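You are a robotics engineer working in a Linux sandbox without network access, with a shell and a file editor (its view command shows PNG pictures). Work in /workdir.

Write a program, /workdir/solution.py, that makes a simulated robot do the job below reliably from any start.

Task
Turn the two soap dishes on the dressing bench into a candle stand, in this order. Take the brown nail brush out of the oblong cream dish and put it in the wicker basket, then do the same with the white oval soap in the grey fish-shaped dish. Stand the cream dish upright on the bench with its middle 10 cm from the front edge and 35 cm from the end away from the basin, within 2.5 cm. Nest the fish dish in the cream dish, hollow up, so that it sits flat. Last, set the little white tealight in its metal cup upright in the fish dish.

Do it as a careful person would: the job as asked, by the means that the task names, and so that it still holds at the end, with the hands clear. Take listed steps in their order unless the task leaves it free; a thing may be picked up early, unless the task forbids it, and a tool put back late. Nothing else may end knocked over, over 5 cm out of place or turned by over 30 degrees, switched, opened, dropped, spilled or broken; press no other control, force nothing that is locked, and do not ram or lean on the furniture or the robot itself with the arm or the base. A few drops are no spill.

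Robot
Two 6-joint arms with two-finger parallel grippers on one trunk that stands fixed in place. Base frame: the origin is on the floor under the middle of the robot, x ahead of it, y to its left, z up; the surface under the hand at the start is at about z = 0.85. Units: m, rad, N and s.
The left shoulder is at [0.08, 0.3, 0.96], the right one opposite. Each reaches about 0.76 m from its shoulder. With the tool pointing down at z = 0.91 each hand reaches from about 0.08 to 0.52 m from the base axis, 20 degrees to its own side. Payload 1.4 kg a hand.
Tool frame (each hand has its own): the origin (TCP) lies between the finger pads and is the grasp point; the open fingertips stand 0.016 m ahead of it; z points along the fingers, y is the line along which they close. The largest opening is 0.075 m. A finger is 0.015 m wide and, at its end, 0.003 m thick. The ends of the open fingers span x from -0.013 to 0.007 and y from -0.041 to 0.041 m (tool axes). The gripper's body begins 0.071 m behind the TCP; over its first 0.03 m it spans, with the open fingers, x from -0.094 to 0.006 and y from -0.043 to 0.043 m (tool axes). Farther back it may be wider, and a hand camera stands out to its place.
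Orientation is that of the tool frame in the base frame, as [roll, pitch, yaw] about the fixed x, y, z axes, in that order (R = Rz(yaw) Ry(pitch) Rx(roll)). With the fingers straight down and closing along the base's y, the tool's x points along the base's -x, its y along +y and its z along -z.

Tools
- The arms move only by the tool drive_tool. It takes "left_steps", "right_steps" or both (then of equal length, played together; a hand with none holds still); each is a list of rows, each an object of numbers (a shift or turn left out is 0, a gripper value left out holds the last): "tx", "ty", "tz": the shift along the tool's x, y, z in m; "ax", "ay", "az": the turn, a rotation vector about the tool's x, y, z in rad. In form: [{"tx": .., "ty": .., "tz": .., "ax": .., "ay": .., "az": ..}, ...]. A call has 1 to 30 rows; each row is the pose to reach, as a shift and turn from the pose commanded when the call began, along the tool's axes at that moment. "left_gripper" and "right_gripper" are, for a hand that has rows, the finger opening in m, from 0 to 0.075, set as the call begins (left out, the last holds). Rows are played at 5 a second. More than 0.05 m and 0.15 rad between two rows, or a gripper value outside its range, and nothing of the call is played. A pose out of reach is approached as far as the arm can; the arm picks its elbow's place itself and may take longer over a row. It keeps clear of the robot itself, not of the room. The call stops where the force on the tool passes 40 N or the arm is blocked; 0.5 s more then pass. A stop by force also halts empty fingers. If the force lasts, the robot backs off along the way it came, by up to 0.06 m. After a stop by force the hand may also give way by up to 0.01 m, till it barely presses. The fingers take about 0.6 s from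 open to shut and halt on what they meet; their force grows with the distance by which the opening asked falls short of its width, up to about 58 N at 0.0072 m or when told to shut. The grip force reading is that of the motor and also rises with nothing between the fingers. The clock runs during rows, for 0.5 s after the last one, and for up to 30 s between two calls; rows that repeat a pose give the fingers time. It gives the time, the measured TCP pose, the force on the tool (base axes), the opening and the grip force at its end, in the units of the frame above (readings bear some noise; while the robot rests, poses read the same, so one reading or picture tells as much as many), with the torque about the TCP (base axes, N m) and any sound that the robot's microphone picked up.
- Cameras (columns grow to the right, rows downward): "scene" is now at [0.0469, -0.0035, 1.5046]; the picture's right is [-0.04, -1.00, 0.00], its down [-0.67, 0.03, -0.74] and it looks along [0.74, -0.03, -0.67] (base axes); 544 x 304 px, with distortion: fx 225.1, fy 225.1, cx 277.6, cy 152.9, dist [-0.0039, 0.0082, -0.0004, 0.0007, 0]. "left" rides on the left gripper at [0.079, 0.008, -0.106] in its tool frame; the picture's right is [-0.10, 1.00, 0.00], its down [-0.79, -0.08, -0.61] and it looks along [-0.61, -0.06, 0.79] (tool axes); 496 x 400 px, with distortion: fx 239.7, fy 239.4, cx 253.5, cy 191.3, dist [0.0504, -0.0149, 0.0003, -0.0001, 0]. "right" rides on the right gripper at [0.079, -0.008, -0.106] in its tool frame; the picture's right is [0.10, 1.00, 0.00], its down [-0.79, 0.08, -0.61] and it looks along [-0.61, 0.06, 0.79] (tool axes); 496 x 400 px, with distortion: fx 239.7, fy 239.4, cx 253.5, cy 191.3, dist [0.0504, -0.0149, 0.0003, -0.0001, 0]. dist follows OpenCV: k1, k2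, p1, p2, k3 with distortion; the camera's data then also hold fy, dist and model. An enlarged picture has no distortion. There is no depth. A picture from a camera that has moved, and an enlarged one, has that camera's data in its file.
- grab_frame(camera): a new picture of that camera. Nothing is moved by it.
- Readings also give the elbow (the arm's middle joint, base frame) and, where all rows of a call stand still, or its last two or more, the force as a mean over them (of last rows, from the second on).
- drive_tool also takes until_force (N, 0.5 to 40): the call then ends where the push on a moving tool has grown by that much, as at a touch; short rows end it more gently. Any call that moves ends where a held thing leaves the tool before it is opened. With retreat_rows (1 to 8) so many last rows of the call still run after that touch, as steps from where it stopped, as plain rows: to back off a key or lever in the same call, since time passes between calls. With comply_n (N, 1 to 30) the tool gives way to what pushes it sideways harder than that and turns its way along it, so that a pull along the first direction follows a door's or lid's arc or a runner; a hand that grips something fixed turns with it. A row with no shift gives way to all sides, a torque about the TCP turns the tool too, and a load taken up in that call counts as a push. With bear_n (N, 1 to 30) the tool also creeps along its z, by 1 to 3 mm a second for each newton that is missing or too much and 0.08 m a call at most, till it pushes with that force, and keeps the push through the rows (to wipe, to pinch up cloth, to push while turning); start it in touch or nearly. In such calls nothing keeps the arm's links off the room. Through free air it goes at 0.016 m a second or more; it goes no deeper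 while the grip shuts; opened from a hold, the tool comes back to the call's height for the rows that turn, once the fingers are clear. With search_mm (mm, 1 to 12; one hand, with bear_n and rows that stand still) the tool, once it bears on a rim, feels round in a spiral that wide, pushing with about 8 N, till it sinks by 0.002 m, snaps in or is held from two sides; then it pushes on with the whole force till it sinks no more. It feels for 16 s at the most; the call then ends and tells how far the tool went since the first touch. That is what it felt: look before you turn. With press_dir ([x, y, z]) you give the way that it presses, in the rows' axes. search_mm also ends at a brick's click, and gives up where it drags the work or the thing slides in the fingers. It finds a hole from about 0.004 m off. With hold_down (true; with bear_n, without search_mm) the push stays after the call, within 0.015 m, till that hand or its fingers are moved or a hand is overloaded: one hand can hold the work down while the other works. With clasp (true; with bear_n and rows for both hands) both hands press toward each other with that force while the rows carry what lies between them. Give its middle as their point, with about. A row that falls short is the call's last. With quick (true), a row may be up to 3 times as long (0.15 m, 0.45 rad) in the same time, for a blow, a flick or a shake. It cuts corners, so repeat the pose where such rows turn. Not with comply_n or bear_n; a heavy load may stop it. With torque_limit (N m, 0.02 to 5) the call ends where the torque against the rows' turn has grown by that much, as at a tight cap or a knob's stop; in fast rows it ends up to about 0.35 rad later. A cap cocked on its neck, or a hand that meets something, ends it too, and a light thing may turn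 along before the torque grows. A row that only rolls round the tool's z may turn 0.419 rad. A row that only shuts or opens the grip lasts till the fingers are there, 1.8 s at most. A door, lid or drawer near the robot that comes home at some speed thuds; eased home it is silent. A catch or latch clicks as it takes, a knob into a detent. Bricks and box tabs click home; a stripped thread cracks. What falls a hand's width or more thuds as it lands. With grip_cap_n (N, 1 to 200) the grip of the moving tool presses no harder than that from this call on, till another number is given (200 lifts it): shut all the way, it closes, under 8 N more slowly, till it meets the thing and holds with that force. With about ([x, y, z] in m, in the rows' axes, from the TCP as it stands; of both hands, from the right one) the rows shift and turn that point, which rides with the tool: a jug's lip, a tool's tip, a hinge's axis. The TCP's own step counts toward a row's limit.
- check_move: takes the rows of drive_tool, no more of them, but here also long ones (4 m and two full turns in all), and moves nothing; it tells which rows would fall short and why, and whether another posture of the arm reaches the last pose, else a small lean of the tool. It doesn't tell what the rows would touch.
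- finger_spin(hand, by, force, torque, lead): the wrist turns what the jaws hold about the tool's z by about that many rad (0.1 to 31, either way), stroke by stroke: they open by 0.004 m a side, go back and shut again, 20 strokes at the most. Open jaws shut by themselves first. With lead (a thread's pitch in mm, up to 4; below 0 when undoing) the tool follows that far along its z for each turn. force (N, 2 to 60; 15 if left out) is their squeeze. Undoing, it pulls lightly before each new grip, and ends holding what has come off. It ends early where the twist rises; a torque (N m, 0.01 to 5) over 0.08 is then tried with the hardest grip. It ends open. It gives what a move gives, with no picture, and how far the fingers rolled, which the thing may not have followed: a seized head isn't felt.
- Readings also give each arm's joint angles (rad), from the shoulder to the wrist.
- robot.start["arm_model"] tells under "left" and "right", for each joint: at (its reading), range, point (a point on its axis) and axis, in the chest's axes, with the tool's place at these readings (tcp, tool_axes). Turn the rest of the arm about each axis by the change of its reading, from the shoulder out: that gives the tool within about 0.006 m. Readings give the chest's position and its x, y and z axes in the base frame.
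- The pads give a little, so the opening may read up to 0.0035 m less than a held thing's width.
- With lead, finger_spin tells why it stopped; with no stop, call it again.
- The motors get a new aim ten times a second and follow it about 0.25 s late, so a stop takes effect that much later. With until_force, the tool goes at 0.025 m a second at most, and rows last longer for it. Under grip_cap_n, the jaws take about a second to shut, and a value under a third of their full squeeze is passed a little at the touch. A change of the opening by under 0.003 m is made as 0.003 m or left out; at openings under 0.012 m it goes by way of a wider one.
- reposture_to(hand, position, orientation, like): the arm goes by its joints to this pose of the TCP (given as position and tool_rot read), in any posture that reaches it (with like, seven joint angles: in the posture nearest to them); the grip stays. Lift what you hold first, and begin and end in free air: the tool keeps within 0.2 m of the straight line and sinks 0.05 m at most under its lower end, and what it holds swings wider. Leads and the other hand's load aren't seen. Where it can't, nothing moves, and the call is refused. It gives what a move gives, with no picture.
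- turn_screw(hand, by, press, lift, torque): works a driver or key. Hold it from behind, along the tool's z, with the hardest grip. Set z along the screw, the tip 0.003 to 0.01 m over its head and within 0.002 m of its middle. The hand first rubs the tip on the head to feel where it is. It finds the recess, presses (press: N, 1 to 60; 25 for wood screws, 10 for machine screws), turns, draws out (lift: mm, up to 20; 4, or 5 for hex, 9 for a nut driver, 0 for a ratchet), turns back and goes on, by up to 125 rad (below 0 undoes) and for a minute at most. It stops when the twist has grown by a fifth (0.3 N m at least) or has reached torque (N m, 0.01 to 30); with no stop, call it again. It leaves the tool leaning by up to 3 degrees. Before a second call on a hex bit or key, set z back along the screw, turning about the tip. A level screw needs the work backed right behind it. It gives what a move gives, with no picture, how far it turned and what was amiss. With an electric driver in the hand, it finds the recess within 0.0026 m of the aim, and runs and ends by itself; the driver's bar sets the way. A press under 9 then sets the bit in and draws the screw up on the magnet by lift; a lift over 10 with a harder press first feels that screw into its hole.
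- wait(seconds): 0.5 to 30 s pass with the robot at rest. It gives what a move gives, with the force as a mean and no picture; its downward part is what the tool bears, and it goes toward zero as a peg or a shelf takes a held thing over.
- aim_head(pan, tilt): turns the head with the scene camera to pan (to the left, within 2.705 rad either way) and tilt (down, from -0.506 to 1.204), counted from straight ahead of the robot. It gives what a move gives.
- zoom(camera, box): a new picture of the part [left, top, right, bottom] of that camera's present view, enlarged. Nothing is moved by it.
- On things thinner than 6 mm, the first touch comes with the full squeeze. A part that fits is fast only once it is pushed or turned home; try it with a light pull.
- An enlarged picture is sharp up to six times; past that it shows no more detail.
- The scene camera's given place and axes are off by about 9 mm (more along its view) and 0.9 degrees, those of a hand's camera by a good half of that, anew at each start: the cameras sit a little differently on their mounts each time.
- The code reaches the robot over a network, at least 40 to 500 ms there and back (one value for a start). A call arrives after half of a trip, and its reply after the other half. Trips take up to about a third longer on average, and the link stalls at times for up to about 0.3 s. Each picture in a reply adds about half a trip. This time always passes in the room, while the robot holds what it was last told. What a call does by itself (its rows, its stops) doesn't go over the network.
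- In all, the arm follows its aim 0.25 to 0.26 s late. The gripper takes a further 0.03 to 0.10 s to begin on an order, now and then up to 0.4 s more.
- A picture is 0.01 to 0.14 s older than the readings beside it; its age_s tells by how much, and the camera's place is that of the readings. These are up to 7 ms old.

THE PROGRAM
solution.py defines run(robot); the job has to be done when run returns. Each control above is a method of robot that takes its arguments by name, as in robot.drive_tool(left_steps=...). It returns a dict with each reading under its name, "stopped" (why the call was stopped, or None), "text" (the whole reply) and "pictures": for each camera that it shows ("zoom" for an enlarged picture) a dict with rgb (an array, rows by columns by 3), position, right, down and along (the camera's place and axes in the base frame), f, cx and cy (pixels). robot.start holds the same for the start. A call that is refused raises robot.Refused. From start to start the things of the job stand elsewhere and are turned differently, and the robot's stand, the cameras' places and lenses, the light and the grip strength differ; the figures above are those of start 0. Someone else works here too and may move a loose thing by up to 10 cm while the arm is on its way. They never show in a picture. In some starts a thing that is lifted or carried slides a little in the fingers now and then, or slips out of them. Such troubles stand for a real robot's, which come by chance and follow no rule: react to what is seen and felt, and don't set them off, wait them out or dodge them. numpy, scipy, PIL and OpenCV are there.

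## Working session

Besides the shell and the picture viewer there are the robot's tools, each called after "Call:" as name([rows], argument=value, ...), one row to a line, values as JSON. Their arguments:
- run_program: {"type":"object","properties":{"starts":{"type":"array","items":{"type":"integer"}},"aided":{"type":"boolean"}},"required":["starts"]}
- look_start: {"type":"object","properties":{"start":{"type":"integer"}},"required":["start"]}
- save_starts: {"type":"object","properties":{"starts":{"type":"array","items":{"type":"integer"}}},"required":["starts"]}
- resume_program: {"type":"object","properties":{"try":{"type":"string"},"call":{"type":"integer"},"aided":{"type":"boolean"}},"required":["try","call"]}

Start 0 reads:
clock: 0.0
left_position: [0.3983, 0.3003, 0.8854]
left_tool_rot: [-3.133, 0.007, 3.141]
left_ft_force: [0.2, 0.6, -0.3]
left_moment: [0.01, 0.0, -0.02]
left_grip_width: 0.0749
left_gripper_force: 0.1
left_joint angles: [-0.003, 0.466, 0.0, 1.627, 1.044, 1.562, -0.003]
left_elbow: [0.1982, 0.3009, 1.1959]
right_position: [0.3974, -0.3006, 0.8848]
right_tool_rot: [3.136, 0.003, -3.14]
right_ft_force: [0.5, -0.2, -0.4]
right_moment: [0.04, 0.06, 0.0]
right_grip_width: 0.0749
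right_gripper_force: 0.1
right_joint angles: [-0.003, 0.466, 0.0, 1.628, 1.044, 1.566, -0.005]
right_elbow: [0.199, -0.2999, 1.196]
chest position: [-0.0001, 0.0001, 0.96]
chest axes: [[1.0, 0.0, 0.0], [0.0, 1.0, 0.0], [0.0, 0.0, 1.0]]
head pan, tilt: [-0.038, 0.735]
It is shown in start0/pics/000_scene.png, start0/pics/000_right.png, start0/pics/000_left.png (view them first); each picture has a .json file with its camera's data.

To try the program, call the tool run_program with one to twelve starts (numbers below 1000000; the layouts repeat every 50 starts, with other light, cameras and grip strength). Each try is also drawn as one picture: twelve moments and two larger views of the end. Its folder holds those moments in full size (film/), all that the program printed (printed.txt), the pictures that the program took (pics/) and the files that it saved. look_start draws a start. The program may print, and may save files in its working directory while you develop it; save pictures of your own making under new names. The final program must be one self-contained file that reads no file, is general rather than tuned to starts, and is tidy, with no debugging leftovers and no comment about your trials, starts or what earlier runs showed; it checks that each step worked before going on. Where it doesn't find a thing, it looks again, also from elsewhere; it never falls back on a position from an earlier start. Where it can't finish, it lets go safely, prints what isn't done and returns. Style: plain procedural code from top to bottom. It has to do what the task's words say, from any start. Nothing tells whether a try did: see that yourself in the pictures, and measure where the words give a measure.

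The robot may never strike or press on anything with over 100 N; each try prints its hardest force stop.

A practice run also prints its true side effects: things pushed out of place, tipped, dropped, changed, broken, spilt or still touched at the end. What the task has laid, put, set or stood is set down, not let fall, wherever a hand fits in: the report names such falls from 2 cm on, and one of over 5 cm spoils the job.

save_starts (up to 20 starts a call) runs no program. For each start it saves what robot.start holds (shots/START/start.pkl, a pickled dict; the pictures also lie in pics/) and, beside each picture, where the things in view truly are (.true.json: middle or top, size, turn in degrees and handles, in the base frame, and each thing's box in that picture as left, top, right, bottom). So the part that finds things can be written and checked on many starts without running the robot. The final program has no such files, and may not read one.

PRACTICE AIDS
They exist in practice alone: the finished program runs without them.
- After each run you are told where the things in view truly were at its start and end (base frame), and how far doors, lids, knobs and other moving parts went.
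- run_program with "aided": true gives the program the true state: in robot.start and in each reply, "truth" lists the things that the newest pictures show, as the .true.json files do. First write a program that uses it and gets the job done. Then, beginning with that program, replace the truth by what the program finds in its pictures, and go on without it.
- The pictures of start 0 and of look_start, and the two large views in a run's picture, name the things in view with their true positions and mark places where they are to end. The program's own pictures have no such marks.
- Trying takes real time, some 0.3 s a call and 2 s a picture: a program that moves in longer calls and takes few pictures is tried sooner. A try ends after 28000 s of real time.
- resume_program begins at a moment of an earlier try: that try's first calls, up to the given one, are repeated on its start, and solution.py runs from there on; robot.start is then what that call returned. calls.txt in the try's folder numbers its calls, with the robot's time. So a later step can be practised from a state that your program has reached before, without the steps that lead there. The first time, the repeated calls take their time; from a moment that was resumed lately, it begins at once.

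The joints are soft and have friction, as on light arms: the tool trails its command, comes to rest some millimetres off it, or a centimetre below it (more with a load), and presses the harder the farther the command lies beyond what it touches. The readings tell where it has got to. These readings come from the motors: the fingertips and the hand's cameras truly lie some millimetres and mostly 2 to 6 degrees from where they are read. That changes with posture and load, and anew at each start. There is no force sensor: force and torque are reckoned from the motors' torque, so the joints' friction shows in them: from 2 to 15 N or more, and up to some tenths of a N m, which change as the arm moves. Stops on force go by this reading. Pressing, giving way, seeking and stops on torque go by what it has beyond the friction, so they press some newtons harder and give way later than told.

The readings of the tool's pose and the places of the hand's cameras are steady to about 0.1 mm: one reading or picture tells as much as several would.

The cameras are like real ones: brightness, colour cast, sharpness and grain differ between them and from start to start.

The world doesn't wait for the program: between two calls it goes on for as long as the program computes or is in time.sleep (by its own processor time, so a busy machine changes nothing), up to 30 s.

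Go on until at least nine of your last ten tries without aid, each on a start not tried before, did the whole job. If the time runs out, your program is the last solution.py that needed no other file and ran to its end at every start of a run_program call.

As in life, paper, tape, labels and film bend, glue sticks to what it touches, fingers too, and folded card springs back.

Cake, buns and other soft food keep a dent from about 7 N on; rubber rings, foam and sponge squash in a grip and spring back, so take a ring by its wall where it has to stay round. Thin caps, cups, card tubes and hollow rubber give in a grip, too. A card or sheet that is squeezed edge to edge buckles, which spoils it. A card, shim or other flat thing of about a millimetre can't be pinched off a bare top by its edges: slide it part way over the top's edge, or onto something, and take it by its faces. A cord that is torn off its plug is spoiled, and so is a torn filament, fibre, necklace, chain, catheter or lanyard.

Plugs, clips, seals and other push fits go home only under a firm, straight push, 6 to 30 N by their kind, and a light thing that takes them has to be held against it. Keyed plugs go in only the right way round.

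```bash
cd /workdir; ls -laR . | head -50; cat start0/pics/*.json; nproc; free -g; python3 -c "import cv2, scipy, numpy; print(cv2.__version__, scipy.__version__, numpy.__version__)"; pip list 2>/dev/null
```

```text
.:
total 16
drwxr-xr-x  4 agent agent 4096 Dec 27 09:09 .
drwxr-xr-x 22 root  root  4096 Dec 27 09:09 ..
drwxr-xr-x  2 agent agent 4096 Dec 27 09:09 pics
drwxr-xr-x  3 agent agent 4096 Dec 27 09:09 start0

./pics:
total 8
drwxr-xr-x 2 agent agent 4096 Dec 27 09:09 .
drwxr-xr-x 4 agent agent 4096 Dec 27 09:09 ..

./start0:
total 12
drwxr-xr-x 3 agent agent 4096 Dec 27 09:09 .
drwxr-xr-x 4 agent agent 4096 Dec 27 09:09 ..
drwxr-xr-x 2 agent agent 4096 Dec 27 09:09 pics

./start0/pics:
total 760
drwxr-xr-x 2 agent agent   4096 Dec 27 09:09 .
drwxr-xr-x 3 agent agent   4096 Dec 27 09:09 ..
-rw-r--r-- 1 agent agent    278 Jan  1  1970 000_left.json
-rw-r--r-- 1 agent agent 273262 Jan  1  1970 000_left.png
-rw-r--r-- 1 agent agent    277 Jan  1  1970 000_right.json
-rw-r--r-- 1 agent agent 240774 Jan  1  1970 000_right.png
-rw-r--r-- 1 agent agent    277 Jan  1  1970 000_scene.json
-rw-r--r-- 1 agent agent 237909 Jan  1  1970 000_scene.png
{"position": [0.3173, 0.3096, 0.991], "right": [0.0984, 0.9951, -0.0074], "down": [0.7823, -0.0727, 0.6187], "along": [0.6151, -0.0667, -0.7856], "f": 239.7, "cx": 253.5, "cy": 191.3, "fy": 239.4, "dist": [0.0504, -0.0149, 0.0003, -0.0001, 0], "model": "radial", "age_s": 0.102}{"position": [0.3185, -0.3091, 0.9914], "right": [-0.0975, 0.9952, 0.0057], "down": [0.7842, 0.0732, 0.616], "along": [0.6127, 0.0645, -0.7876], "f": 239.7, "cx": 253.5, "cy": 191.3, "fy": 239.4, "dist": [0.0504, -0.0149, 0.0003, -0.0001, 0], "model": "radial", "age_s": 0.073}{"position": [0.0469, -0.0035, 1.5046], "right": [-0.0381, -0.9993, 0.0], "down":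 [-0.6695, 0.0256, -0.7423], "along": [0.7418, -0.0283, -0.67], "f": 225.1, "cx": 277.6, "cy": 152.9, "fy": 225.1, "dist": [-0.0039, 0.0082, -0.0004, 0.0007, 0], "model": "radial", "age_s": 0.074}2
               total        used        free      shared  buff/cache   available
Mem:               3           0           3           0           0           3
Swap:              0           0           0
4.12.0 1.16.1 2.3.5
```

View /workdir/start0/pics/000_scene.png

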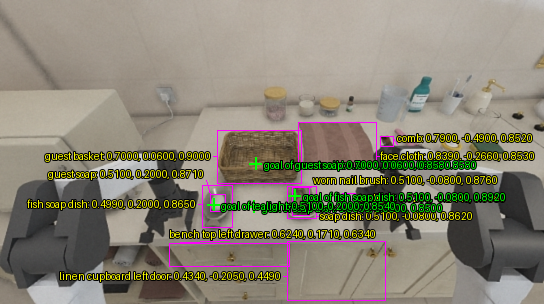

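View /workdir/start0/pics/000_right.png

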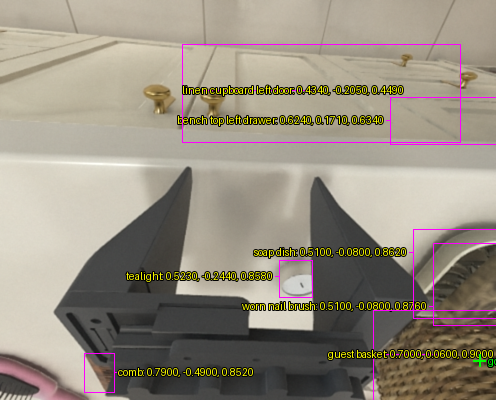

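View /workdir/start0/pics/000_left.png

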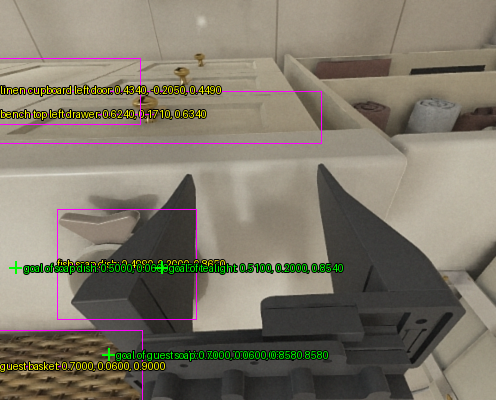

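Call:
save_starts(starts=[0,1,2,3,4,5,6,7,8,9,10,11,12,13,14,15,16,17,18,19])

```text
shots/0: start.pkl, pics/000_scene.true.json, pics/000_right.true.json, pics/000_left.true.json
shots/1: start.pkl, pics/000_scene.true.json, pics/000_right.true.json, pics/000_left.true.json
shots/2: start.pkl, pics/000_scene.true.json, pics/000_right.true.json, pics/000_left.true.json
shots/3: start.pkl, pics/000_scene.true.json, pics/000_right.true.json, pics/000_left.true.json
shots/4: start.pkl, pics/000_scene.true.json, pics/000_right.true.json, pics/000_left.true.json
shots/5: start.pkl, pics/000_scene.true.json, pics/000_right.true.json, pics/000_left.true.json
shots/6: start.pkl, pics/000_scene.true.json, pics/000_right.true.json, pics/000_left.true.json
shots/7: start.pkl, pics/000_scene.true.json, pics/000_right.true.json, pics/000_left.true.json
shots/8: start.pkl, pics/000_scene.true.json, pics/000_right.true.json, pics/000_left.true.json
shots/9: start.pkl, pics/000_scene.true.json, pics/000_right.true.json, pics/000_left.true.json
shots/10: start.pkl, pics/000_scene.true.json, pics/000_right.true.json, pics/000_left.true.json
shots/11: start.pkl, pics/000_scene.true.json, pics/000_right.true.json, pics/000_left.true.json
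shots/12: start.pkl, pics/000_scene.true.json, pics/000_right.true.json, pics/000_left.true.json
shots/13: start.pkl, pics/000_scene.true.json, pics/000_right.true.json, pics/000_left.true.json
shots/14: start.pkl, pics/000_scene.true.json, pics/000_right.true.json, pics/000_left.true.json
shots/15: start.pkl, pics/000_scene.true.json, pics/000_right.true.json, pics/000_left.true.json
shots/16: start.pkl, pics/000_scene.true.json, pics/000_right.true.json, pics/000_left.true.json
shots/17: start.pkl, pics/000_scene.true.json, pics/000_right.true.json, pics/000_left.true.json
shots/18: start.pkl, pics/000_scene.true.json, pics/000_right.true.json, pics/000_left.true.json
shots/19: start.pkl, pics/000_scene.true.json, pics/000_right.true.json, pics/000_left.true.json
```

Call:
look_start(start=1)

```text
clock: 0.0
left_position: [0.3967, 0.3006, 0.8849]
left_tool_rot: [3.133, -0.002, 3.135]
left_ft_force: [0.2, -0.4, 0.5]
left_moment: [-0.01, -0.02, -0.03]
left_grip_width: 0.0749
left_gripper_force: 0.1
left_joint angles: [0.003, 0.468, 0.0, 1.628, 1.049, 1.58, -0.003]
left_elbow: [0.199, 0.2989, 1.1961]
right_position: [0.3976, -0.2972, 0.8843]
right_tool_rot: [3.136, 0.002, -3.131]
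right_ft_force: [0.6, 0.0, -0.8]
right_moment: [0.0, -0.02, 0.03]
right_grip_width: 0.0749
right_gripper_force: 0.1
right_joint angles: [0.007, 0.468, 0.0, 1.628, 1.044, 1.566, -0.003]
right_elbow: [0.1991, -0.299, 1.1959]
chest position: [-0.0001, 0.0, 0.9601]
chest axes: [[1.0, 0.0, 0.0], [0.0, 1.0, 0.0], [0.0, 0.0, 1.0]]
head pan, tilt: [0.229, 0.883]
pictures: runs/002_start1/pics/000_scene.png, runs/002_start1/pics/000_right.png, runs/002_start1/pics/000_left.png
```

```bash
cd /workdir; cat shots/0/pics/000_scene.true.json | python3 -m json.tool | tr -d '\n ' | sed 's/},{/},\n{/g'; echo; python3 -c "
import pickle
d=pickle.load(open('shots/0/start.pkl','rb'))
for k,v in d.items():
    if k=='pictures':
        for c,p in v.items(): print(c,{a:(b if a!='rgb' else b.shape) for a,b in p.items()})
    else: print(k,repr(v))
"; ls shots/0/pics
```

```text
{"time_s":0.0,"things":[{"name":"wornnailbrush","centre":[0.51,-0.08,0.876],"size":[0.096,0.046,0.027],"yaw":180.0,"tilt":0,"foot_top_z":[0.862,0.889],"box":[292,187,309,215]},
{"name":"guestbasket","top":[0.7,0.06,0.858],"size":[0.242,0.162],"yaw":-90.0},
{"name":"guestsoap","centre":[0.51,0.2,0.871],"size":[0.064,0.046,0.033],"yaw":-180.0,"tilt":0,"foot_top_z":[0.854,0.887],"box":[210,194,225,211]},
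{"name":"soapdish","centre":[0.51,-0.08,0.862],"size":[0.125,0.09,0.024],"yaw":180.0,"tilt":0,"foot_top_z":[0.85,0.874],"box":[287,186,316,218]},
{"name":"dressingbenchtop","top":[0.79,-0.36,0.85],"size":[0.74,1.48],"yaw":-180.0},
{"name":"fishsoapdish","centre":[0.499,0.2,0.865],"size":[0.158,0.089,0.029],"yaw":180.0,"tilt":0,"foot_top_z":[0.85,0.879],"box":[202,185,232,227]},
{"name":"soapdish","top":[0.51,-0.08,0.86],"size":[0.091,0.056],"yaw":180.0},
{"name":"tealight","centre":[0.523,-0.244,0.858],"size":[0.038,0.038,0.017],"yaw":121.0,"tilt":0,"foot_top_z":[0.85,0.867],"box":[342,193,355,205]},
{"name":"spadish","top":[0.51,0.2,0.854],"size":[0.071,0.049],"yaw":180.0},
{"name":"benchtopleftdrawer","centre":[0.624,0.171,0.634],"handles":[[0.402,0.171,0.68]],"moves":"slides","axis":[-1.0,0.0,0.0],"now":0.0,"shut_open":[0.0,0.43],"box":[169,243,289,266]},
{"name":"guestbasket","centre":[0.7,0.06,0.9],"size":[0.3,0.22,0.1],"yaw":-90.0,"tilt":0,"foot_top_z":[0.85,0.95],"box":[217,130,301,183]},
{"name":"comb","centre":[0.79,-0.49,0.852],"size":[0.175,0.04,0.004],"yaw":174.0,"tilt":0,"foot_top_z":[0.85,0.854],"box":[380,136,393,146]},
{"name":"facecloth","centre":[0.839,-0.266,0.853],"corners":[[0.687,-0.412,0.853],[0.989,-0.414,0.853],[0.997,-0.111,0.853],[0.695,-0.108,0.853]],"top_z":0.855,"own_corners":[[0.997,-0.111,0.853],[0.695,-0.108,0.853],[0.687,-0.412,0.853],[0.989,-0.414,0.853]],"lies_open":1.0,"box":[298,122,376,167]},
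{"name":"linencupboardleftdoor","centre":[0.434,-0.205,0.449],"handles":[[0.402,-0.338,0.69]],"moves":"turns","axis":[0.0,0.0,-1.0],"pivot":[0.427,-0.044,0.0],"now":0.0,"shut_open":[0.0,100.0],"box":[287,241,385,300]}]}
stopped None
text 'clock: 0.0\nleft_position: [0.3983, 0.3003, 0.8854]\nleft_tool_rot: [-3.133, 0.007, 3.141]\nleft_ft_force: [0.2, 0.6, -0.3]\nleft_moment: [0.01, 0.0, -0.02]\nleft_grip_width: 0.0749\nleft_gripper_force: 0.1\nleft_joint angles: [-0.003, 0.466, 0.0, 1.627, 1.044, 1.562, -0.003]\nleft_elbow: [0.1982, 0.3009, 1.1959]\nright_position: [0.3974, -0.3006, 0.8848]\nright_tool_rot: [3.136, 0.003, -3.14]\nright_ft_force: [0.5, -0.2, -0.4]\nright_moment: [0.04, 0.06, 0.0]\nright_grip_width: 0.0749\nright_gripper_force: 0.1\nright_joint angles: [-0.003, 0.466, 0.0, 1.628, 1.044, 1.566, -0.005]\nright_elbow: [0.199, -0.2999, 1.196]\nchest position: [-0.0001, 0.0001, 0.96]\nchest axes: [[1.0, 0.0, 0.0], [0.0, 1.0, 0.0], [0.0, 0.0, 1.0]]\nhead pan, tilt: [-0.038, 0.735]'
clock 0.0
left_position [0.3983, 0.3003, 0.8854]
left_tool_rot [-3.133, 0.007, 3.141]
left_ft_force [0.2, 0.6, -0.3]
left_moment [0.01, 0.0, -0.02]
left_grip_width 0.0749
left_gripper_force 0.1
left_joint angles [-0.003, 0.466, 0.0, 1.627, 1.044, 1.562, -0.003]
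left_elbow [0.1982, 0.3009, 1.1959]
right_position [0.3974, -0.3006, 0.8848]
right_tool_rot [3.136, 0.003, -3.14]
right_ft_force [0.5, -0.2, -0.4]
right_moment [0.04, 0.06, 0.0]
right_grip_width 0.0749
right_gripper_force 0.1
right_joint angles [-0.003, 0.466, 0.0, 1.628, 1.044, 1.566, -0.005]
right_elbow [0.199, -0.2999, 1.196]
chest position [-0.0001, 0.0001, 0.96]
chest axes [[1.0, 0.0, 0.0], [0.0, 1.0, 0.0], [0.0, 0.0, 1.0]]
head pan, tilt [-0.038, 0.735]
scene {'position': array([ 0.0469, -0.0035,  1.5046]), 'right': array([-0.0381, -0.9993,  0.    ]), 'down': array([-0.6695,  0.0256, -0.7423]), 'along': array([ 0.7418, -0.0283, -0.67  ]), 'f': 225.1, 'cx': 277.6, 'cy': 152.9, 'fy': 225.1, 'dist': array([-0.0039,  0.0082, -0.0004,  0.0007,  0.    ]), 'model': 'radial', 'age_s': 0.074, 'rgb': (304, 544, 3)}
right {'position': array([ 0.3185, -0.3091,  0.9914]), 'right': array([-0.0975,  0.9952,  0.0057]), 'down': array([0.7842, 0.0732, 0.616 ]), 'along': array([ 0.6127,  0.0645, -0.7876]), 'f': 239.7, 'cx': 253.5, 'cy': 191.3, 'fy': 239.4, 'dist': array([ 0.0504, -0.0149,  0.0003, -0.0001,  0.    ]), 'model': 'radial', 'age_s': 0.073, 'rgb': (400, 496, 3)}
left {'position': array([0.3173, 0.3096, 0.991 ]), 'right': array([ 0.0984,  0.9951, -0.0074]), 'down': array([ 0.7823, -0.0727,  0.6187]), 'along': array([ 0.6151, -0.0667, -0.7856]), 'f': 239.7, 'cx': 253.5, 'cy': 191.3, 'fy': 239.4, 'dist': array([ 0.0504, -0.0149,  0.0003, -0.0001,  0.    ]), 'model': 'radial', 'age_s': 0.102, 'rgb': (400, 496, 3)}
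arm_model {'left': {'at': [-0.00401, 0.46548, 0.0, 1.62595, 1.04388, 1.56259, -0.00436], 'range': [[-2.58309, 3.01942], [-1.53589, 2.05949], [0.0, 0.0], [0.03491, 3.05433], [-1.53589, 1.53589], [0.03491, 3.10669], [-2.05949, 2.05949]], 'point': [[0.06, 0.3, -0.0409], [0.08, 0.3001, 0.0], [0.08, 0.3001, 0.0], [0.1985, 0.3005, 0.2359], [0.4409, 0.3015, 0.1661], [0.4808, 0.3017, 0.0924], [0.4416, 0.3012, 0.0568]], 'axis': [[0.0, 0.0, -1.0], [-0.004, 1.0, 0.0], [0.0, 0.0, 0.0], [-0.004, 1.0, 0.0], [-0.004, 1.0, 0.0], [1.0, 0.004, 0.0063], [-0.0063, 0.0082, 0.9999]], 'slides': [False, False, False, False, False, False, False], 'tcp': [0.3984, 0.3002, -0.0745], 'tool_axes': [[-1.0, 0.0003, -0.0063], [0.0003, 1.0, -0.0082], [0.0063, -0.0082, -0.9999]]}, 'right': {'at': [-0.00367, 0.46635, 0.0, 1.62822, 1.04406, 1.56486, -0.00471], 'range': [[-2.58309, 3.01942], [-1.53589, 2.05949], [0.0, 0.0], [0.03491, 3.05433], [-1.53589, 1.53589], [0.03491, 3.10669], [-2.05949, 2.05949]], 'point': [[0.06, -0.3, -0.0409], [0.08, -0.3, 0.0], [0.08, -0.3, 0.0], [0.1987, -0.3005, 0.2358], [0.4409, -0.3014, 0.1652], [0.4806, -0.3016, 0.0913], [0.4412, -0.3012, 0.0559]], 'axis': [[0.0, 0.0, 1.0], [0.0037, 1.0, 0.0], [0.0, 0.0, 0.0], [0.0037, 1.0, 0.0], [0.0037, 1.0, 0.0], [-1.0, 0.0037, -0.0029], [0.0029, 0.0058, -1.0]], 'slides': [False, False, False, False, False, False, False], 'tcp': [0.3976, -0.3005, -0.0752], 'tool_axes': [[-1.0, -0.0011, -0.0029], [-0.0011, 1.0, 0.0058], [0.0029, 0.0058, -1.0]]}}
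000_left.json
000_left.png
000_left.true.json
000_right.json
000_right.png
000_right.true.json
000_scene.json
000_scene.png
000_scene.true.json
```

View /workdir/runs/002_start1/pics/000_scene.png

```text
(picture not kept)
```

Call:
save_starts(starts=[20,21,22,23,24,25,26,27,28,29,30,31,32,33,34,35,36,37,38,39])

```text
shots/20: start.pkl, pics/000_scene.true.json, pics/000_right.true.json, pics/000_left.true.json
shots/21: start.pkl, pics/000_scene.true.json, pics/000_right.true.json, pics/000_left.true.json
shots/22: start.pkl, pics/000_scene.true.json, pics/000_right.true.json, pics/000_left.true.json
shots/23: start.pkl, pics/000_scene.true.json, pics/000_right.true.json, pics/000_left.true.json
shots/24: start.pkl, pics/000_scene.true.json, pics/000_right.true.json, pics/000_left.true.json
shots/25: start.pkl, pics/000_scene.true.json, pics/000_right.true.json, pics/000_left.true.json
shots/26: start.pkl, pics/000_scene.true.json, pics/000_right.true.json, pics/000_left.true.json
shots/27: start.pkl, pics/000_scene.true.json, pics/000_right.true.json, pics/000_left.true.json
shots/28: start.pkl, pics/000_scene.true.json, pics/000_right.true.json, pics/000_left.true.json
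shots/29: start.pkl, pics/000_scene.true.json, pics/000_right.true.json, pics/000_left.true.json
shots/30: start.pkl, pics/000_scene.true.json, pics/000_right.true.json, pics/000_left.true.json
shots/31: start.pkl, pics/000_scene.true.json, pics/000_right.true.json, pics/000_left.true.json
shots/32: start.pkl, pics/000_scene.true.json, pics/000_right.true.json, pics/000_left.true.json
shots/33: start.pkl, pics/000_scene.true.json, pics/000_right.true.json, pics/000_left.true.json
shots/34: start.pkl, pics/000_scene.true.json, pics/000_right.true.json, pics/000_left.true.json
shots/35: start.pkl, pics/000_scene.true.json, pics/000_right.true.json, pics/000_left.true.json
shots/36: start.pkl, pics/000_scene.true.json, pics/000_right.true.json, pics/000_left.true.json
shots/37: start.pkl, pics/000_scene.true.json, pics/000_right.true.json, pics/000_left.true.json
shots/38: start.pkl, pics/000_scene.true.json, pics/000_right.true.json, pics/000_left.true.json
shots/39: start.pkl, pics/000_scene.true.json, pics/000_right.true.json, pics/000_left.true.json
```

```bash
cd /workdir; cat > tab.py <<'E'
import json,pickle,glob,os
for s in sorted(int(x) for x in os.listdir('shots')):
    T={}
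    for c in ['scene','left','right']:
        for t in json.load(open(f'shots/{s}/pics/000_{c}.true.json'))['things']:
            T[t['name']+('_top' if 'top' in t else '')]=t
    d=pickle.load(open(f'shots/{s}/start.pkl','rb'))
    def f(n):
        if n not in T: return n+' --'
        t=T[n]; p=t.get('centre',t.get('top'))
        return '%s %.3f %.3f %.3f y%4d'%(n[:6],*p,t['yaw'])
    print(s,'|'.join(f(n) for n in ['dressing bench top_top','soap dish','worn nail brush','fish soap dish','guest soap','tealight','guest basket']),d['head pan, tilt'])
E
python3 tab.py
```

```text
0 dressi 0.790 -0.360 0.850 y-180|soap d 0.510 -0.080 0.862 y 180|worn n 0.510 -0.080 0.876 y 180|fish s 0.499 0.200 0.865 y 180|guest  0.510 0.200 0.871 y-180|tealig 0.523 -0.244 0.858 y 121|guest  0.700 0.060 0.900 y -90 [-0.038, 0.735]
1 dressi 0.790 -0.310 0.850 y-180|soap d 0.510 -0.030 0.862 y 180|worn n 0.510 -0.030 0.876 y 180|fish s 0.499 0.250 0.865 y 180|guest  0.510 0.250 0.871 y-180|tealig 0.573 -0.164 0.858 y -85|guest  0.700 0.110 0.900 y -90 [0.229, 0.883]
2 dressi 0.790 -0.360 0.850 y-180|soap d 0.510 -0.080 0.862 y 180|worn n 0.510 -0.080 0.876 y 180|fish s 0.499 0.200 0.865 y 180|guest  0.510 0.200 0.871 y-180|tealig 0.623 -0.181 0.858 y-126|guest  0.700 0.060 0.900 y -90 [0.236, 1.004]
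3 dressi 0.740 -0.360 0.850 y-180|soap d 0.460 -0.080 0.862 y 180|worn n 0.460 -0.080 0.876 y 180|fish s 0.449 0.200 0.865 y 180|guest  0.460 0.200 0.871 y-180|tealig 0.635 -0.068 0.858 y -48|guest  0.677 0.124 0.900 y  89 [0.18, 0.941]
4 dressing bench top_top --|soap d 0.460 -0.130 0.862 y 180|worn n 0.460 -0.130 0.876 y 180|fish s 0.449 0.150 0.865 y 180|guest  0.460 0.150 0.871 y-180|tealig 0.519 -0.271 0.858 y-167|guest  0.650 0.010 0.900 y -90 [-0.068, 0.777]
5 dressi 0.690 -0.360 0.850 y-180|soap d 0.410 -0.080 0.862 y 180|worn n 0.410 -0.080 0.876 y 180|fish s 0.399 0.200 0.865 y 180|guest  0.410 0.200 0.871 y-180|tealig 0.493 -0.292 0.858 y  15|guest  0.624 0.058 0.900 y  84 [0.124, 0.995]
6 dressing bench top_top --|soap d 0.410 -0.130 0.862 y 180|worn n 0.410 -0.130 0.876 y 180|fish s 0.399 0.150 0.865 y 180|guest  0.410 0.150 0.871 y-180|tealig 0.412 -0.285 0.858 y-158|guest  0.600 0.010 0.900 y -90 [0.208, 0.853]
7 dressi 0.740 -0.310 0.850 y-180|soap d 0.460 -0.030 0.862 y 180|worn n 0.460 -0.030 0.876 y 180|fish s 0.449 0.250 0.865 y 180|guest  0.460 0.250 0.871 y-180|tealig 0.424 -0.148 0.858 y-129|guest  0.692 0.108 0.900 y -91 [0.569, 0.84]
8 dressi 0.790 -0.360 0.850 y-180|soap d 0.510 -0.080 0.862 y 180|worn n 0.510 -0.080 0.876 y 180|fish s 0.499 0.200 0.865 y 180|guest  0.510 0.200 0.871 y-180|tealig 0.528 -0.283 0.858 y 124|guest  0.700 0.060 0.900 y -90 [0.093, 0.773]
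9 dressi 0.740 -0.310 0.850 y-180|soap d 0.460 -0.030 0.862 y 180|worn n 0.460 -0.030 0.876 y 180|fish s 0.449 0.250 0.865 y 180|guest  0.460 0.250 0.871 y-180|tealig 0.458 -0.117 0.858 y-162|guest  0.650 0.110 0.900 y -90 [0.288, 0.979]
10 dressi 0.740 -0.360 0.850 y-180|soap d 0.460 -0.080 0.862 y 180|worn n 0.460 -0.080 0.876 y 180|fish s 0.449 0.200 0.865 y 180|guest  0.460 0.200 0.871 y-180|tealig 0.498 -0.250 0.858 y-122|guest  0.698 0.081 0.900 y -91 [0.386, 0.838]
11 dressing bench top_top --|soap d 0.410 -0.130 0.862 y 180|worn n 0.410 -0.130 0.876 y 180|fish s 0.399 0.150 0.865 y 180|guest  0.410 0.150 0.871 y-180|tealig 0.504 -0.340 0.858 y 141|guest  0.620 0.036 0.900 y -98 [0.094, 0.829]
12 dressi 0.790 -0.410 0.850 y-180|soap d 0.510 -0.130 0.862 y 180|worn n 0.510 -0.130 0.876 y 180|fish s 0.499 0.150 0.865 y 180|guest  0.510 0.150 0.871 y-180|tealig 0.596 -0.321 0.858 y -68|guest  0.700 0.010 0.900 y -90 [0.164, 0.951]
13 dressi 0.790 -0.360 0.850 y-180|soap d 0.510 -0.080 0.862 y 180|worn n 0.510 -0.080 0.876 y 180|fish s 0.499 0.200 0.865 y 180|guest  0.510 0.200 0.871 y-180|tealig 0.611 -0.311 0.858 y  16|guest  0.732 0.095 0.900 y  95 [0.197, 0.742]
14 dressi 0.690 -0.360 0.850 y-180|soap d 0.410 -0.080 0.862 y 180|worn n 0.410 -0.080 0.876 y 180|fish s 0.399 0.200 0.865 y 180|guest  0.410 0.200 0.871 y-180|tealig 0.416 -0.196 0.858 y-112|guest  0.612 0.088 0.900 y -92 [0.337, 0.984]
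15 dressi 0.790 -0.360 0.850 y-180|soap d 0.510 -0.080 0.862 y 180|worn n 0.510 -0.080 0.876 y 180|fish s 0.499 0.200 0.865 y 180|guest  0.510 0.200 0.871 y-180|tealig 0.638 -0.267 0.858 y -26|guest  0.700 0.060 0.900 y -90 [0.024, 0.96]
16 dressi 0.740 -0.310 0.850 y-180|soap d 0.460 -0.030 0.862 y 180|worn n 0.460 -0.030 0.876 y 180|fish s 0.449 0.250 0.865 y 180|guest  0.460 0.250 0.871 y-180|tealig 0.463 -0.209 0.858 y 125|guest  0.650 0.110 0.900 y -90 [0.302, 0.738]
17 dressi 0.690 -0.360 0.850 y-180|soap d 0.410 -0.080 0.862 y 180|worn n 0.410 -0.080 0.876 y 180|fish s 0.399 0.200 0.865 y 180|guest  0.410 0.200 0.871 y-180|tealig 0.531 -0.191 0.858 y-117|guest  0.600 0.060 0.900 y -90 [0.255, 0.981]
18 dressi 0.740 -0.360 0.850 y-180|soap d 0.460 -0.080 0.862 y 180|worn n 0.460 -0.080 0.876 y 180|fish s 0.449 0.200 0.865 y 180|guest  0.460 0.200 0.871 y-180|tealig 0.589 -0.261 0.858 y-156|guest  0.650 0.060 0.900 y -90 [0.358, 1.007]
19 dressi 0.690 -0.360 0.850 y-180|soap d 0.410 -0.080 0.862 y 180|worn n 0.410 -0.080 0.876 y 180|fish s 0.399 0.200 0.865 y 180|guest  0.410 0.200 0.871 y-180|tealig 0.529 -0.264 0.858 y-119|guest  0.607 0.053 0.900 y  91 [-0.002, 0.838]
20 dressi 0.790 -0.410 0.850 y-180|soap d 0.510 -0.130 0.862 y 180|worn n 0.510 -0.130 0.876 y 180|fish s 0.499 0.150 0.865 y 180|guest  0.510 0.150 0.871 y-180|tealig 0.601 -0.288 0.858 y -34|guest  0.700 0.010 0.900 y -90 [0.051, 0.714]
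21 dressing bench top_top --|soap d 0.460 -0.130 0.862 y 180|worn n 0.460 -0.130 0.876 y 180|fish s 0.449 0.150 0.865 y 180|guest  0.460 0.150 0.871 y-180|tealig 0.552 -0.358 0.858 y -75|guest  0.650 0.010 0.900 y -90 [0.108, 0.841]
22 dressi 0.690 -0.310 0.850 y-180|soap d 0.410 -0.030 0.862 y 180|worn n 0.410 -0.030 0.876 y 180|fish s 0.399 0.250 0.865 y 180|guest  0.410 0.250 0.871 y-180|tealig 0.531 -0.220 0.858 y-159|guest  0.649 0.099 0.900 y  90 [0.45, 0.902]
23 dressing bench top_top --|soap d 0.410 -0.130 0.862 y 180|worn n 0.410 -0.130 0.876 y 180|fish s 0.399 0.150 0.865 y 180|guest  0.410 0.150 0.871 y-180|tealig 0.538 -0.180 0.858 y  -8|guest  0.600 0.010 0.900 y -90 [0.239, 0.883]
24 dressi 0.740 -0.360 0.850 y-180|soap d 0.460 -0.080 0.862 y 180|worn n 0.460 -0.080 0.876 y 180|fish s 0.449 0.200 0.865 y 180|guest  0.460 0.200 0.871 y-180|tealig 0.593 -0.160 0.858 y -24|guest  0.682 0.164 0.900 y -85 [0.194, 0.7]
25 dressing bench top_top --|soap d 0.460 -0.130 0.862 y 180|worn n 0.460 -0.130 0.876 y 180|fish s 0.449 0.150 0.865 y 180|guest  0.460 0.150 0.871 y-180|tealig 0.557 -0.290 0.858 y 169|guest  0.650 0.010 0.900 y -90 [-0.072, 0.782]
26 dressi 0.690 -0.310 0.850 y-180|soap d 0.410 -0.030 0.862 y 180|worn n 0.410 -0.030 0.876 y 180|fish s 0.399 0.250 0.865 y 180|guest  0.410 0.250 0.871 y-180|tealig 0.444 -0.130 0.858 y -45|guest  0.600 0.110 0.900 y -90 [0.44, 1.056]
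27 dressi 0.690 -0.360 0.850 y-180|soap d 0.410 -0.080 0.862 y 180|worn n 0.410 -0.080 0.876 y 180|fish s 0.399 0.200 0.865 y 180|guest  0.410 0.200 0.871 y-180|tealig 0.485 -0.307 0.858 y -45|guest  0.600 0.060 0.900 y -90 [0.269, 0.824]
28 dressing bench top_top --|soap d 0.460 -0.130 0.862 y 180|worn n 0.460 -0.130 0.876 y 180|fish s 0.449 0.150 0.865 y 180|guest  0.460 0.150 0.871 y-180|tealig 0.460 -0.336 0.858 y-130|guest  0.662 0.023 0.900 y -88 [-0.103, 0.895]
29 dressi 0.740 -0.360 0.850 y-180|soap d 0.460 -0.080 0.862 y 180|worn n 0.460 -0.080 0.876 y 180|fish s 0.449 0.200 0.865 y 180|guest  0.460 0.200 0.871 y-180|tealig 0.528 -0.242 0.858 y 105|guest  0.650 0.060 0.900 y -90 [0.227, 0.96]
30 dressi 0.790 -0.310 0.850 y-180|soap d 0.510 -0.030 0.862 y 180|worn n 0.510 -0.030 0.876 y 180|fish s 0.499 0.250 0.865 y 180|guest  0.510 0.250 0.871 y-180|tealig 0.484 -0.172 0.858 y 168|guest  0.716 0.123 0.900 y -94 [0.052, 0.866]
31 dressing bench top_top --|soap d 0.460 -0.130 0.862 y 180|worn n 0.460 -0.130 0.876 y 180|fish s 0.449 0.150 0.865 y 180|guest  0.460 0.150 0.871 y-180|tealig 0.474 -0.301 0.858 y -90|guest  0.673 0.029 0.900 y  84 [0.073, 1.004]
32 dressing bench top_top --|soap d 0.460 -0.130 0.862 y 180|worn n 0.460 -0.130 0.876 y 180|fish s 0.449 0.150 0.865 y 180|guest  0.460 0.150 0.871 y-180|tealig 0.581 -0.343 0.858 y-121|guest  0.675 0.111 0.900 y -95 [-0.171, 0.817]
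33 dressi 0.740 -0.310 0.850 y-180|soap d 0.460 -0.030 0.862 y 180|worn n 0.460 -0.030 0.876 y 180|fish s 0.449 0.250 0.865 y 180|guest  0.460 0.250 0.871 y-180|tealig 0.526 -0.194 0.858 y -96|guest  0.673 0.107 0.900 y -86 [0.367, 0.761]
34 dressi 0.690 -0.310 0.850 y-180|soap d 0.410 -0.030 0.862 y 180|worn n 0.410 -0.030 0.876 y 180|fish s 0.399 0.250 0.865 y 180|guest  0.410 0.250 0.871 y-180|tealig 0.542 -0.207 0.858 y-142|guest  0.600 0.110 0.900 y -90 [0.152, 0.812]
35 dressi 0.790 -0.310 0.850 y-180|soap d 0.510 -0.030 0.862 y 180|worn n 0.510 -0.030 0.876 y 180|fish s 0.499 0.250 0.865 y 180|guest  0.510 0.250 0.871 y-180|tealig 0.547 -0.174 0.858 y -87|guest  0.700 0.110 0.900 y -90 [0.456, 0.862]
36 dressi 0.740 -0.360 0.850 y-180|soap d 0.460 -0.080 0.862 y 180|worn n 0.460 -0.080 0.876 y 180|fish s 0.449 0.200 0.865 y 180|guest  0.460 0.200 0.871 y-180|tealig 0.470 -0.286 0.858 y-110|guest  0.650 0.060 0.900 y -90 [-0.045, 0.969]
37 dressi 0.740 -0.360 0.850 y-180|soap d 0.460 -0.080 0.862 y 180|worn n 0.460 -0.080 0.876 y 180|fish s 0.449 0.200 0.865 y 180|guest  0.460 0.200 0.871 y-180|tealig 0.496 -0.304 0.858 y 155|guest  0.681 0.065 0.900 y  98 [-0.042, 0.845]
38 dressing bench top_top --|soap d 0.410 -0.130 0.862 y 180|worn n 0.410 -0.130 0.876 y 180|fish s 0.399 0.150 0.865 y 180|guest  0.410 0.150 0.871 y-180|tealig 0.430 -0.221 0.858 y -79|guest  0.632 -0.005 0.900 y -90 [-0.122, 0.773]
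39 dressi 0.790 -0.310 0.850 y-180|soap d 0.510 -0.030 0.862 y 180|worn n 0.510 -0.030 0.876 y 180|fish s 0.499 0.250 0.865 y 180|guest  0.510 0.250 0.871 y-180|tealig 0.645 -0.234 0.858 y-140|guest  0.700 0.110 0.900 y -90 [0.099, 0.878]
```

Call:
save_starts(starts=[40,41,42,43,44,45,46,47,48,49])

```text
shots/40: start.pkl, pics/000_scene.true.json, pics/000_right.true.json, pics/000_left.true.json
shots/41: start.pkl, pics/000_scene.true.json, pics/000_right.true.json, pics/000_left.true.json
shots/42: start.pkl, pics/000_scene.true.json, pics/000_right.true.json, pics/000_left.true.json
shots/43: start.pkl, pics/000_scene.true.json, pics/000_right.true.json, pics/000_left.true.json
shots/44: start.pkl, pics/000_scene.true.json, pics/000_right.true.json, pics/000_left.true.json
shots/45: start.pkl, pics/000_scene.true.json, pics/000_right.true.json, pics/000_left.true.json
shots/46: start.pkl, pics/000_scene.true.json, pics/000_right.true.json, pics/000_left.true.json
shots/47: start.pkl, pics/000_scene.true.json, pics/000_right.true.json, pics/000_left.true.json
shots/48: start.pkl, pics/000_scene.true.json, pics/000_right.true.json, pics/000_left.true.json
shots/49: start.pkl, pics/000_scene.true.json, pics/000_right.true.json, pics/000_left.true.json
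```

```bash
cd /workdir; python3 tab.py | tail -10; python3 -c "
from PIL import Image
ims=[Image.open(f'shots/{s}/pics/000_scene.png').convert('RGB') for s in [0,3,5,7,11,14]]
W=Image.new('RGB',(544*2,304*3))
for i,m in enumerate(ims): W.paste(m,((i%2)*544,(i//2)*304))
W=W.resize((1632,1368),Image.LANCZOS)
W.save('pics/m.png')
"
```

```text
40 dressing bench top_top --|soap d 0.460 -0.130 0.862 y 180|worn n 0.460 -0.130 0.876 y 180|fish s 0.449 0.150 0.865 y 180|guest  0.460 0.150 0.871 y-180|tealig 0.526 -0.242 0.858 y  88|guest  0.650 0.010 0.900 y -90 [0.044, 0.902]
41 dressi 0.740 -0.360 0.850 y-180|soap d 0.460 -0.080 0.862 y 180|worn n 0.460 -0.080 0.876 y 180|fish s 0.449 0.200 0.865 y 180|guest  0.460 0.200 0.871 y-180|tealig 0.530 -0.233 0.858 y 139|guest  0.650 0.060 0.900 y -90 [0.091, 1.009]
42 dressi 0.790 -0.360 0.850 y-180|soap d 0.510 -0.080 0.862 y 180|worn n 0.510 -0.080 0.876 y 180|fish s 0.499 0.200 0.865 y 180|guest  0.510 0.200 0.871 y-180|tealig 0.636 -0.143 0.858 y -13|guest  0.700 0.060 0.900 y -90 [0.316, 0.728]
43 dressing bench top_top --|soap d 0.460 -0.130 0.862 y 180|worn n 0.460 -0.130 0.876 y 180|fish s 0.449 0.150 0.865 y 180|guest  0.460 0.150 0.871 y-180|tealig 0.602 -0.286 0.858 y -44|guest  0.650 0.010 0.900 y -90 [0.059, 0.895]
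44 dressi 0.690 -0.360 0.850 y-180|soap d 0.410 -0.080 0.862 y 180|worn n 0.410 -0.080 0.876 y 180|fish s 0.399 0.200 0.865 y 180|guest  0.410 0.200 0.871 y-180|tealig 0.453 -0.288 0.858 y 112|guest  0.600 0.060 0.900 y -90 [0.199, 0.836]
45 dressing bench top_top --|soap d 0.510 -0.130 0.862 y 180|worn n 0.510 -0.130 0.876 y 180|fish s 0.499 0.150 0.865 y 180|guest  0.510 0.150 0.871 y-180|tealig 0.636 -0.209 0.858 y  -6|guest  0.731 0.079 0.900 y -88 [0.421, 0.929]
46 dressi 0.740 -0.360 0.850 y-180|soap d 0.460 -0.080 0.862 y 180|worn n 0.460 -0.080 0.876 y 180|fish s 0.449 0.200 0.865 y 180|guest  0.460 0.200 0.871 y-180|tealig 0.578 -0.133 0.858 y 127|guest  0.650 0.060 0.900 y -90 [0.478, 0.986]
47 dressi 0.790 -0.410 0.850 y-180|soap d 0.510 -0.130 0.862 y 180|worn n 0.510 -0.130 0.876 y 180|fish s 0.499 0.150 0.865 y 180|guest  0.510 0.150 0.871 y-180|tealig 0.581 -0.230 0.858 y -88|guest  0.711 0.003 0.900 y -89 [-0.126, 0.915]
48 dressi 0.790 -0.360 0.850 y-180|soap d 0.510 -0.080 0.862 y 180|worn n 0.510 -0.080 0.876 y 180|fish s 0.499 0.200 0.865 y 180|guest  0.510 0.200 0.871 y-180|tealig 0.563 -0.194 0.858 y 152|guest  0.700 0.060 0.900 y -90 [0.023, 0.78]
49 dressi 0.790 -0.360 0.850 y-180|soap d 0.510 -0.080 0.862 y 180|worn n 0.510 -0.080 0.876 y 180|fish s 0.499 0.200 0.865 y 180|guest  0.510 0.200 0.871 y-180|tealig 0.621 -0.287 0.858 y  97|guest  0.734 0.095 0.900 y  97 [-0.147, 0.824]
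```

View /workdir/pics/m.png

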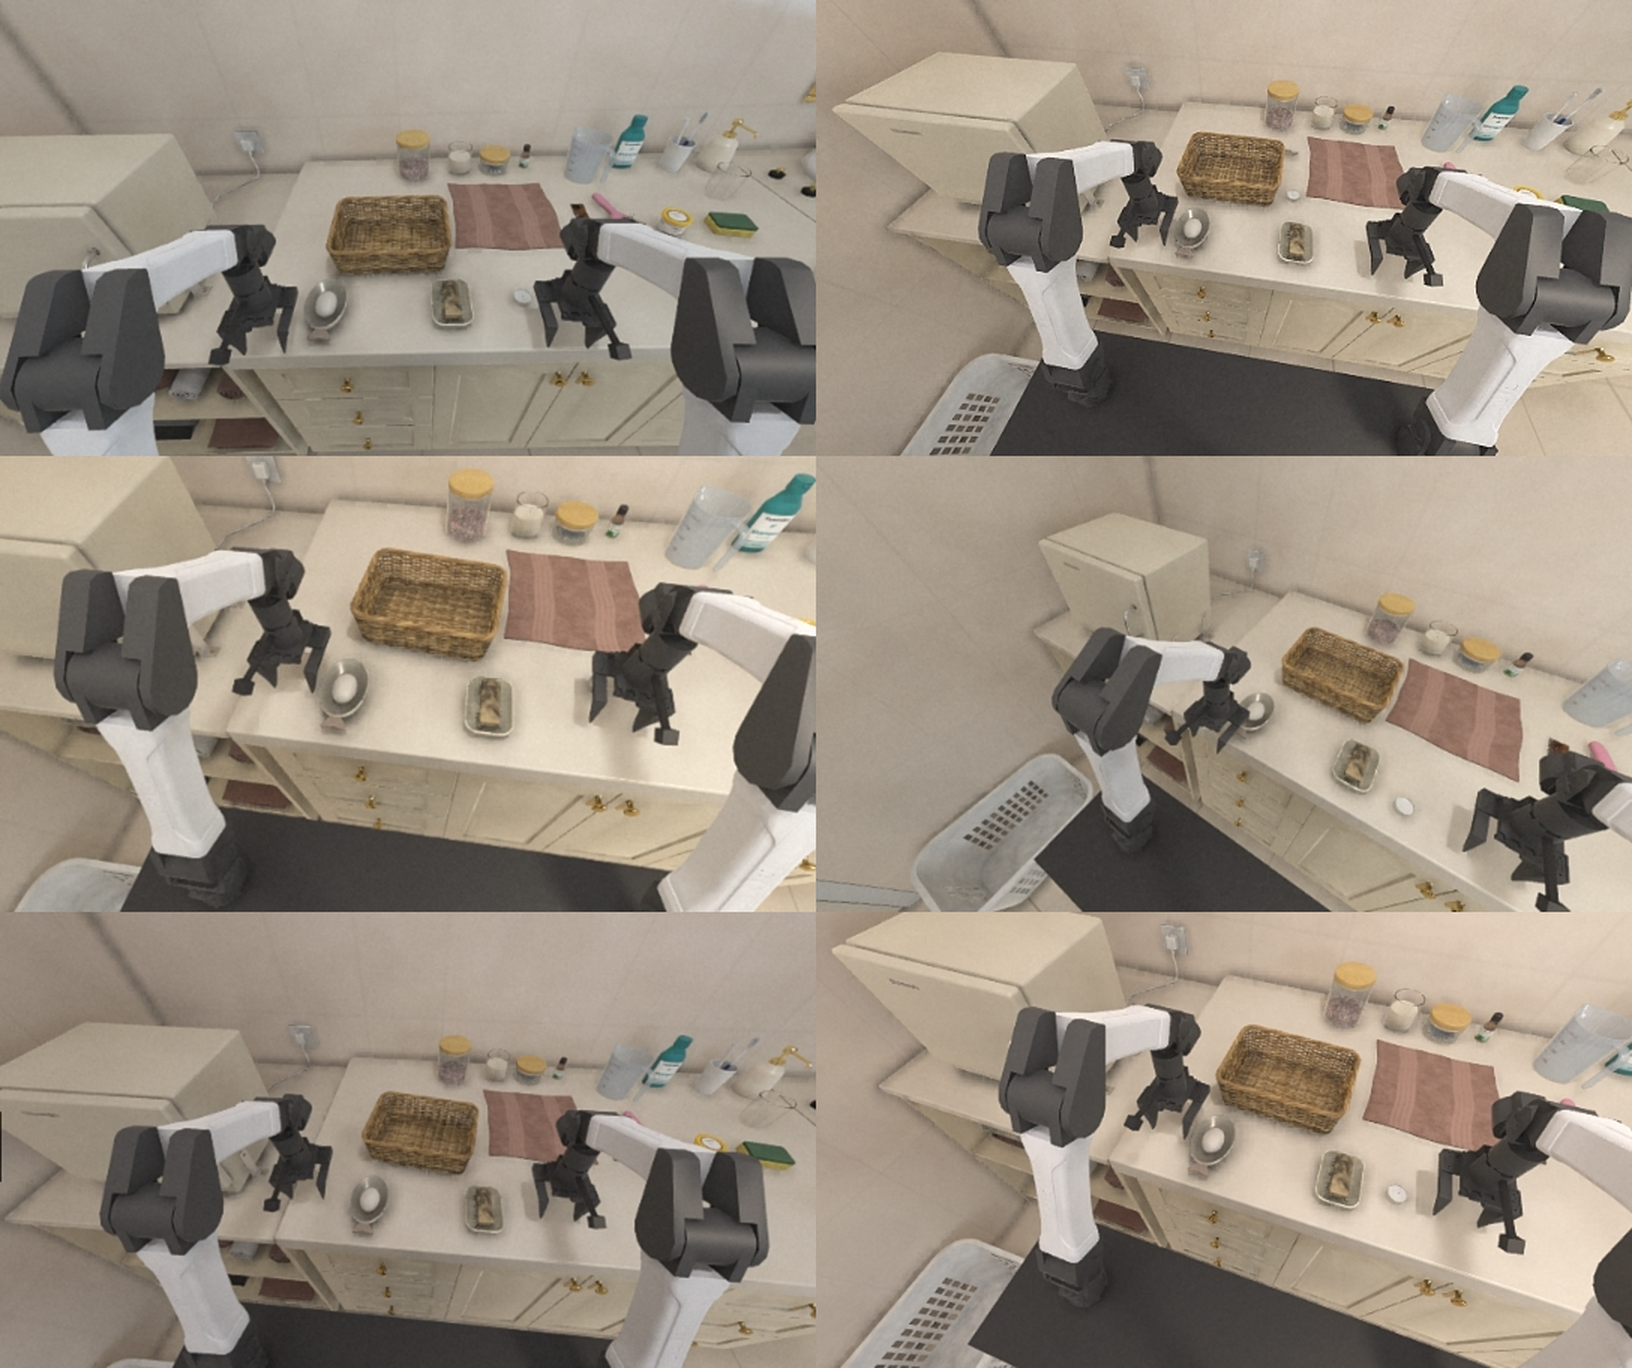

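```bash
cd /workdir; cat > solution.py <<'E'
import numpy as np, json, pickle
from scipy.spatial.transform import Rotation as Rot
def run(robot):
    s=robot.start
    def rows(d,n): return [dict(tx=d[0]*(i+1)/n,ty=d[1]*(i+1)/n,tz=d[2]*(i+1)/n) for i in range(n)]
    r=robot.drive_tool(left_steps=rows([0,0,-0.12],4),right_steps=rows([0,0,-0.12],4))
    print(r['text'], r.keys(), r['pictures'].keys())
    r=robot.drive_tool(left_steps=rows([0.15,0.06,0],5),right_steps=rows([0.15,-0.1,0],5))
    print(r['text'])
    r=robot.aim_head(pan=0.1,tilt=0.95)
    print(r['text'], r['pictures'].keys())
    r=robot.grab_frame(camera='scene')
    print(r['text'])
    c=r['pictures']['scene']
    def px(p):
        d=np.array(p)-c['position']
        return c['cx']+c['f']*d@c['right']/(d@c['along']), c['cy']+c['f']*d@c['down']/(d@c['along'])
    for p,h in [([0.51,-0.08,0.86],45),([0.5,0.2,0.86],45),([0.523,-0.244,0.858],45),([0.7,0.06,0.9],60),([0.55,0.06,0.85],140)]:
        u,v=px(p)
        r=robot.zoom(camera='scene',box=[int(u-h),int(v-h*0.56),int(u+h),int(v+h*0.56)])
        print(r['text'],{k:(v if k!='rgb' else v.shape) for k,v in r['pictures']['zoom'].items()})
    r=robot.zoom(camera='scene',box=[200,100,260,200])
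    print(r['text'],{k:(v if k!='rgb' else v.shape) for k,v in r['pictures']['zoom'].items()})
    r=robot.check_move(left_steps=[dict(tx=-0.4,ty=-0.2,tz=0.1)])
    print(r)
    r=robot.reposture_to(hand='right',position=[0.45,-0.08,0.98],orientation=[np.pi,0,np.pi])
    print(r['text'])
    r=robot.grab_frame(camera='right')
    r=robot.reposture_to(hand='left',position=[0.45,0.2,0.98],orientation=[np.pi,0,np.pi])
    print(r['text'])
    r=robot.grab_frame(camera='left')
    r=robot.grab_frame(camera='scene')
    r=robot.zoom(camera='left',box=[150,100,350,300])
    print(r['text'],{k:(v if k!='rgb' else v.shape) for k,v in r['pictures']['zoom'].items()})
    r=robot.zoom(camera='right',box=[150,100,350,300])
    print(r.get('truth'))
E
```

```text
(no output)
```

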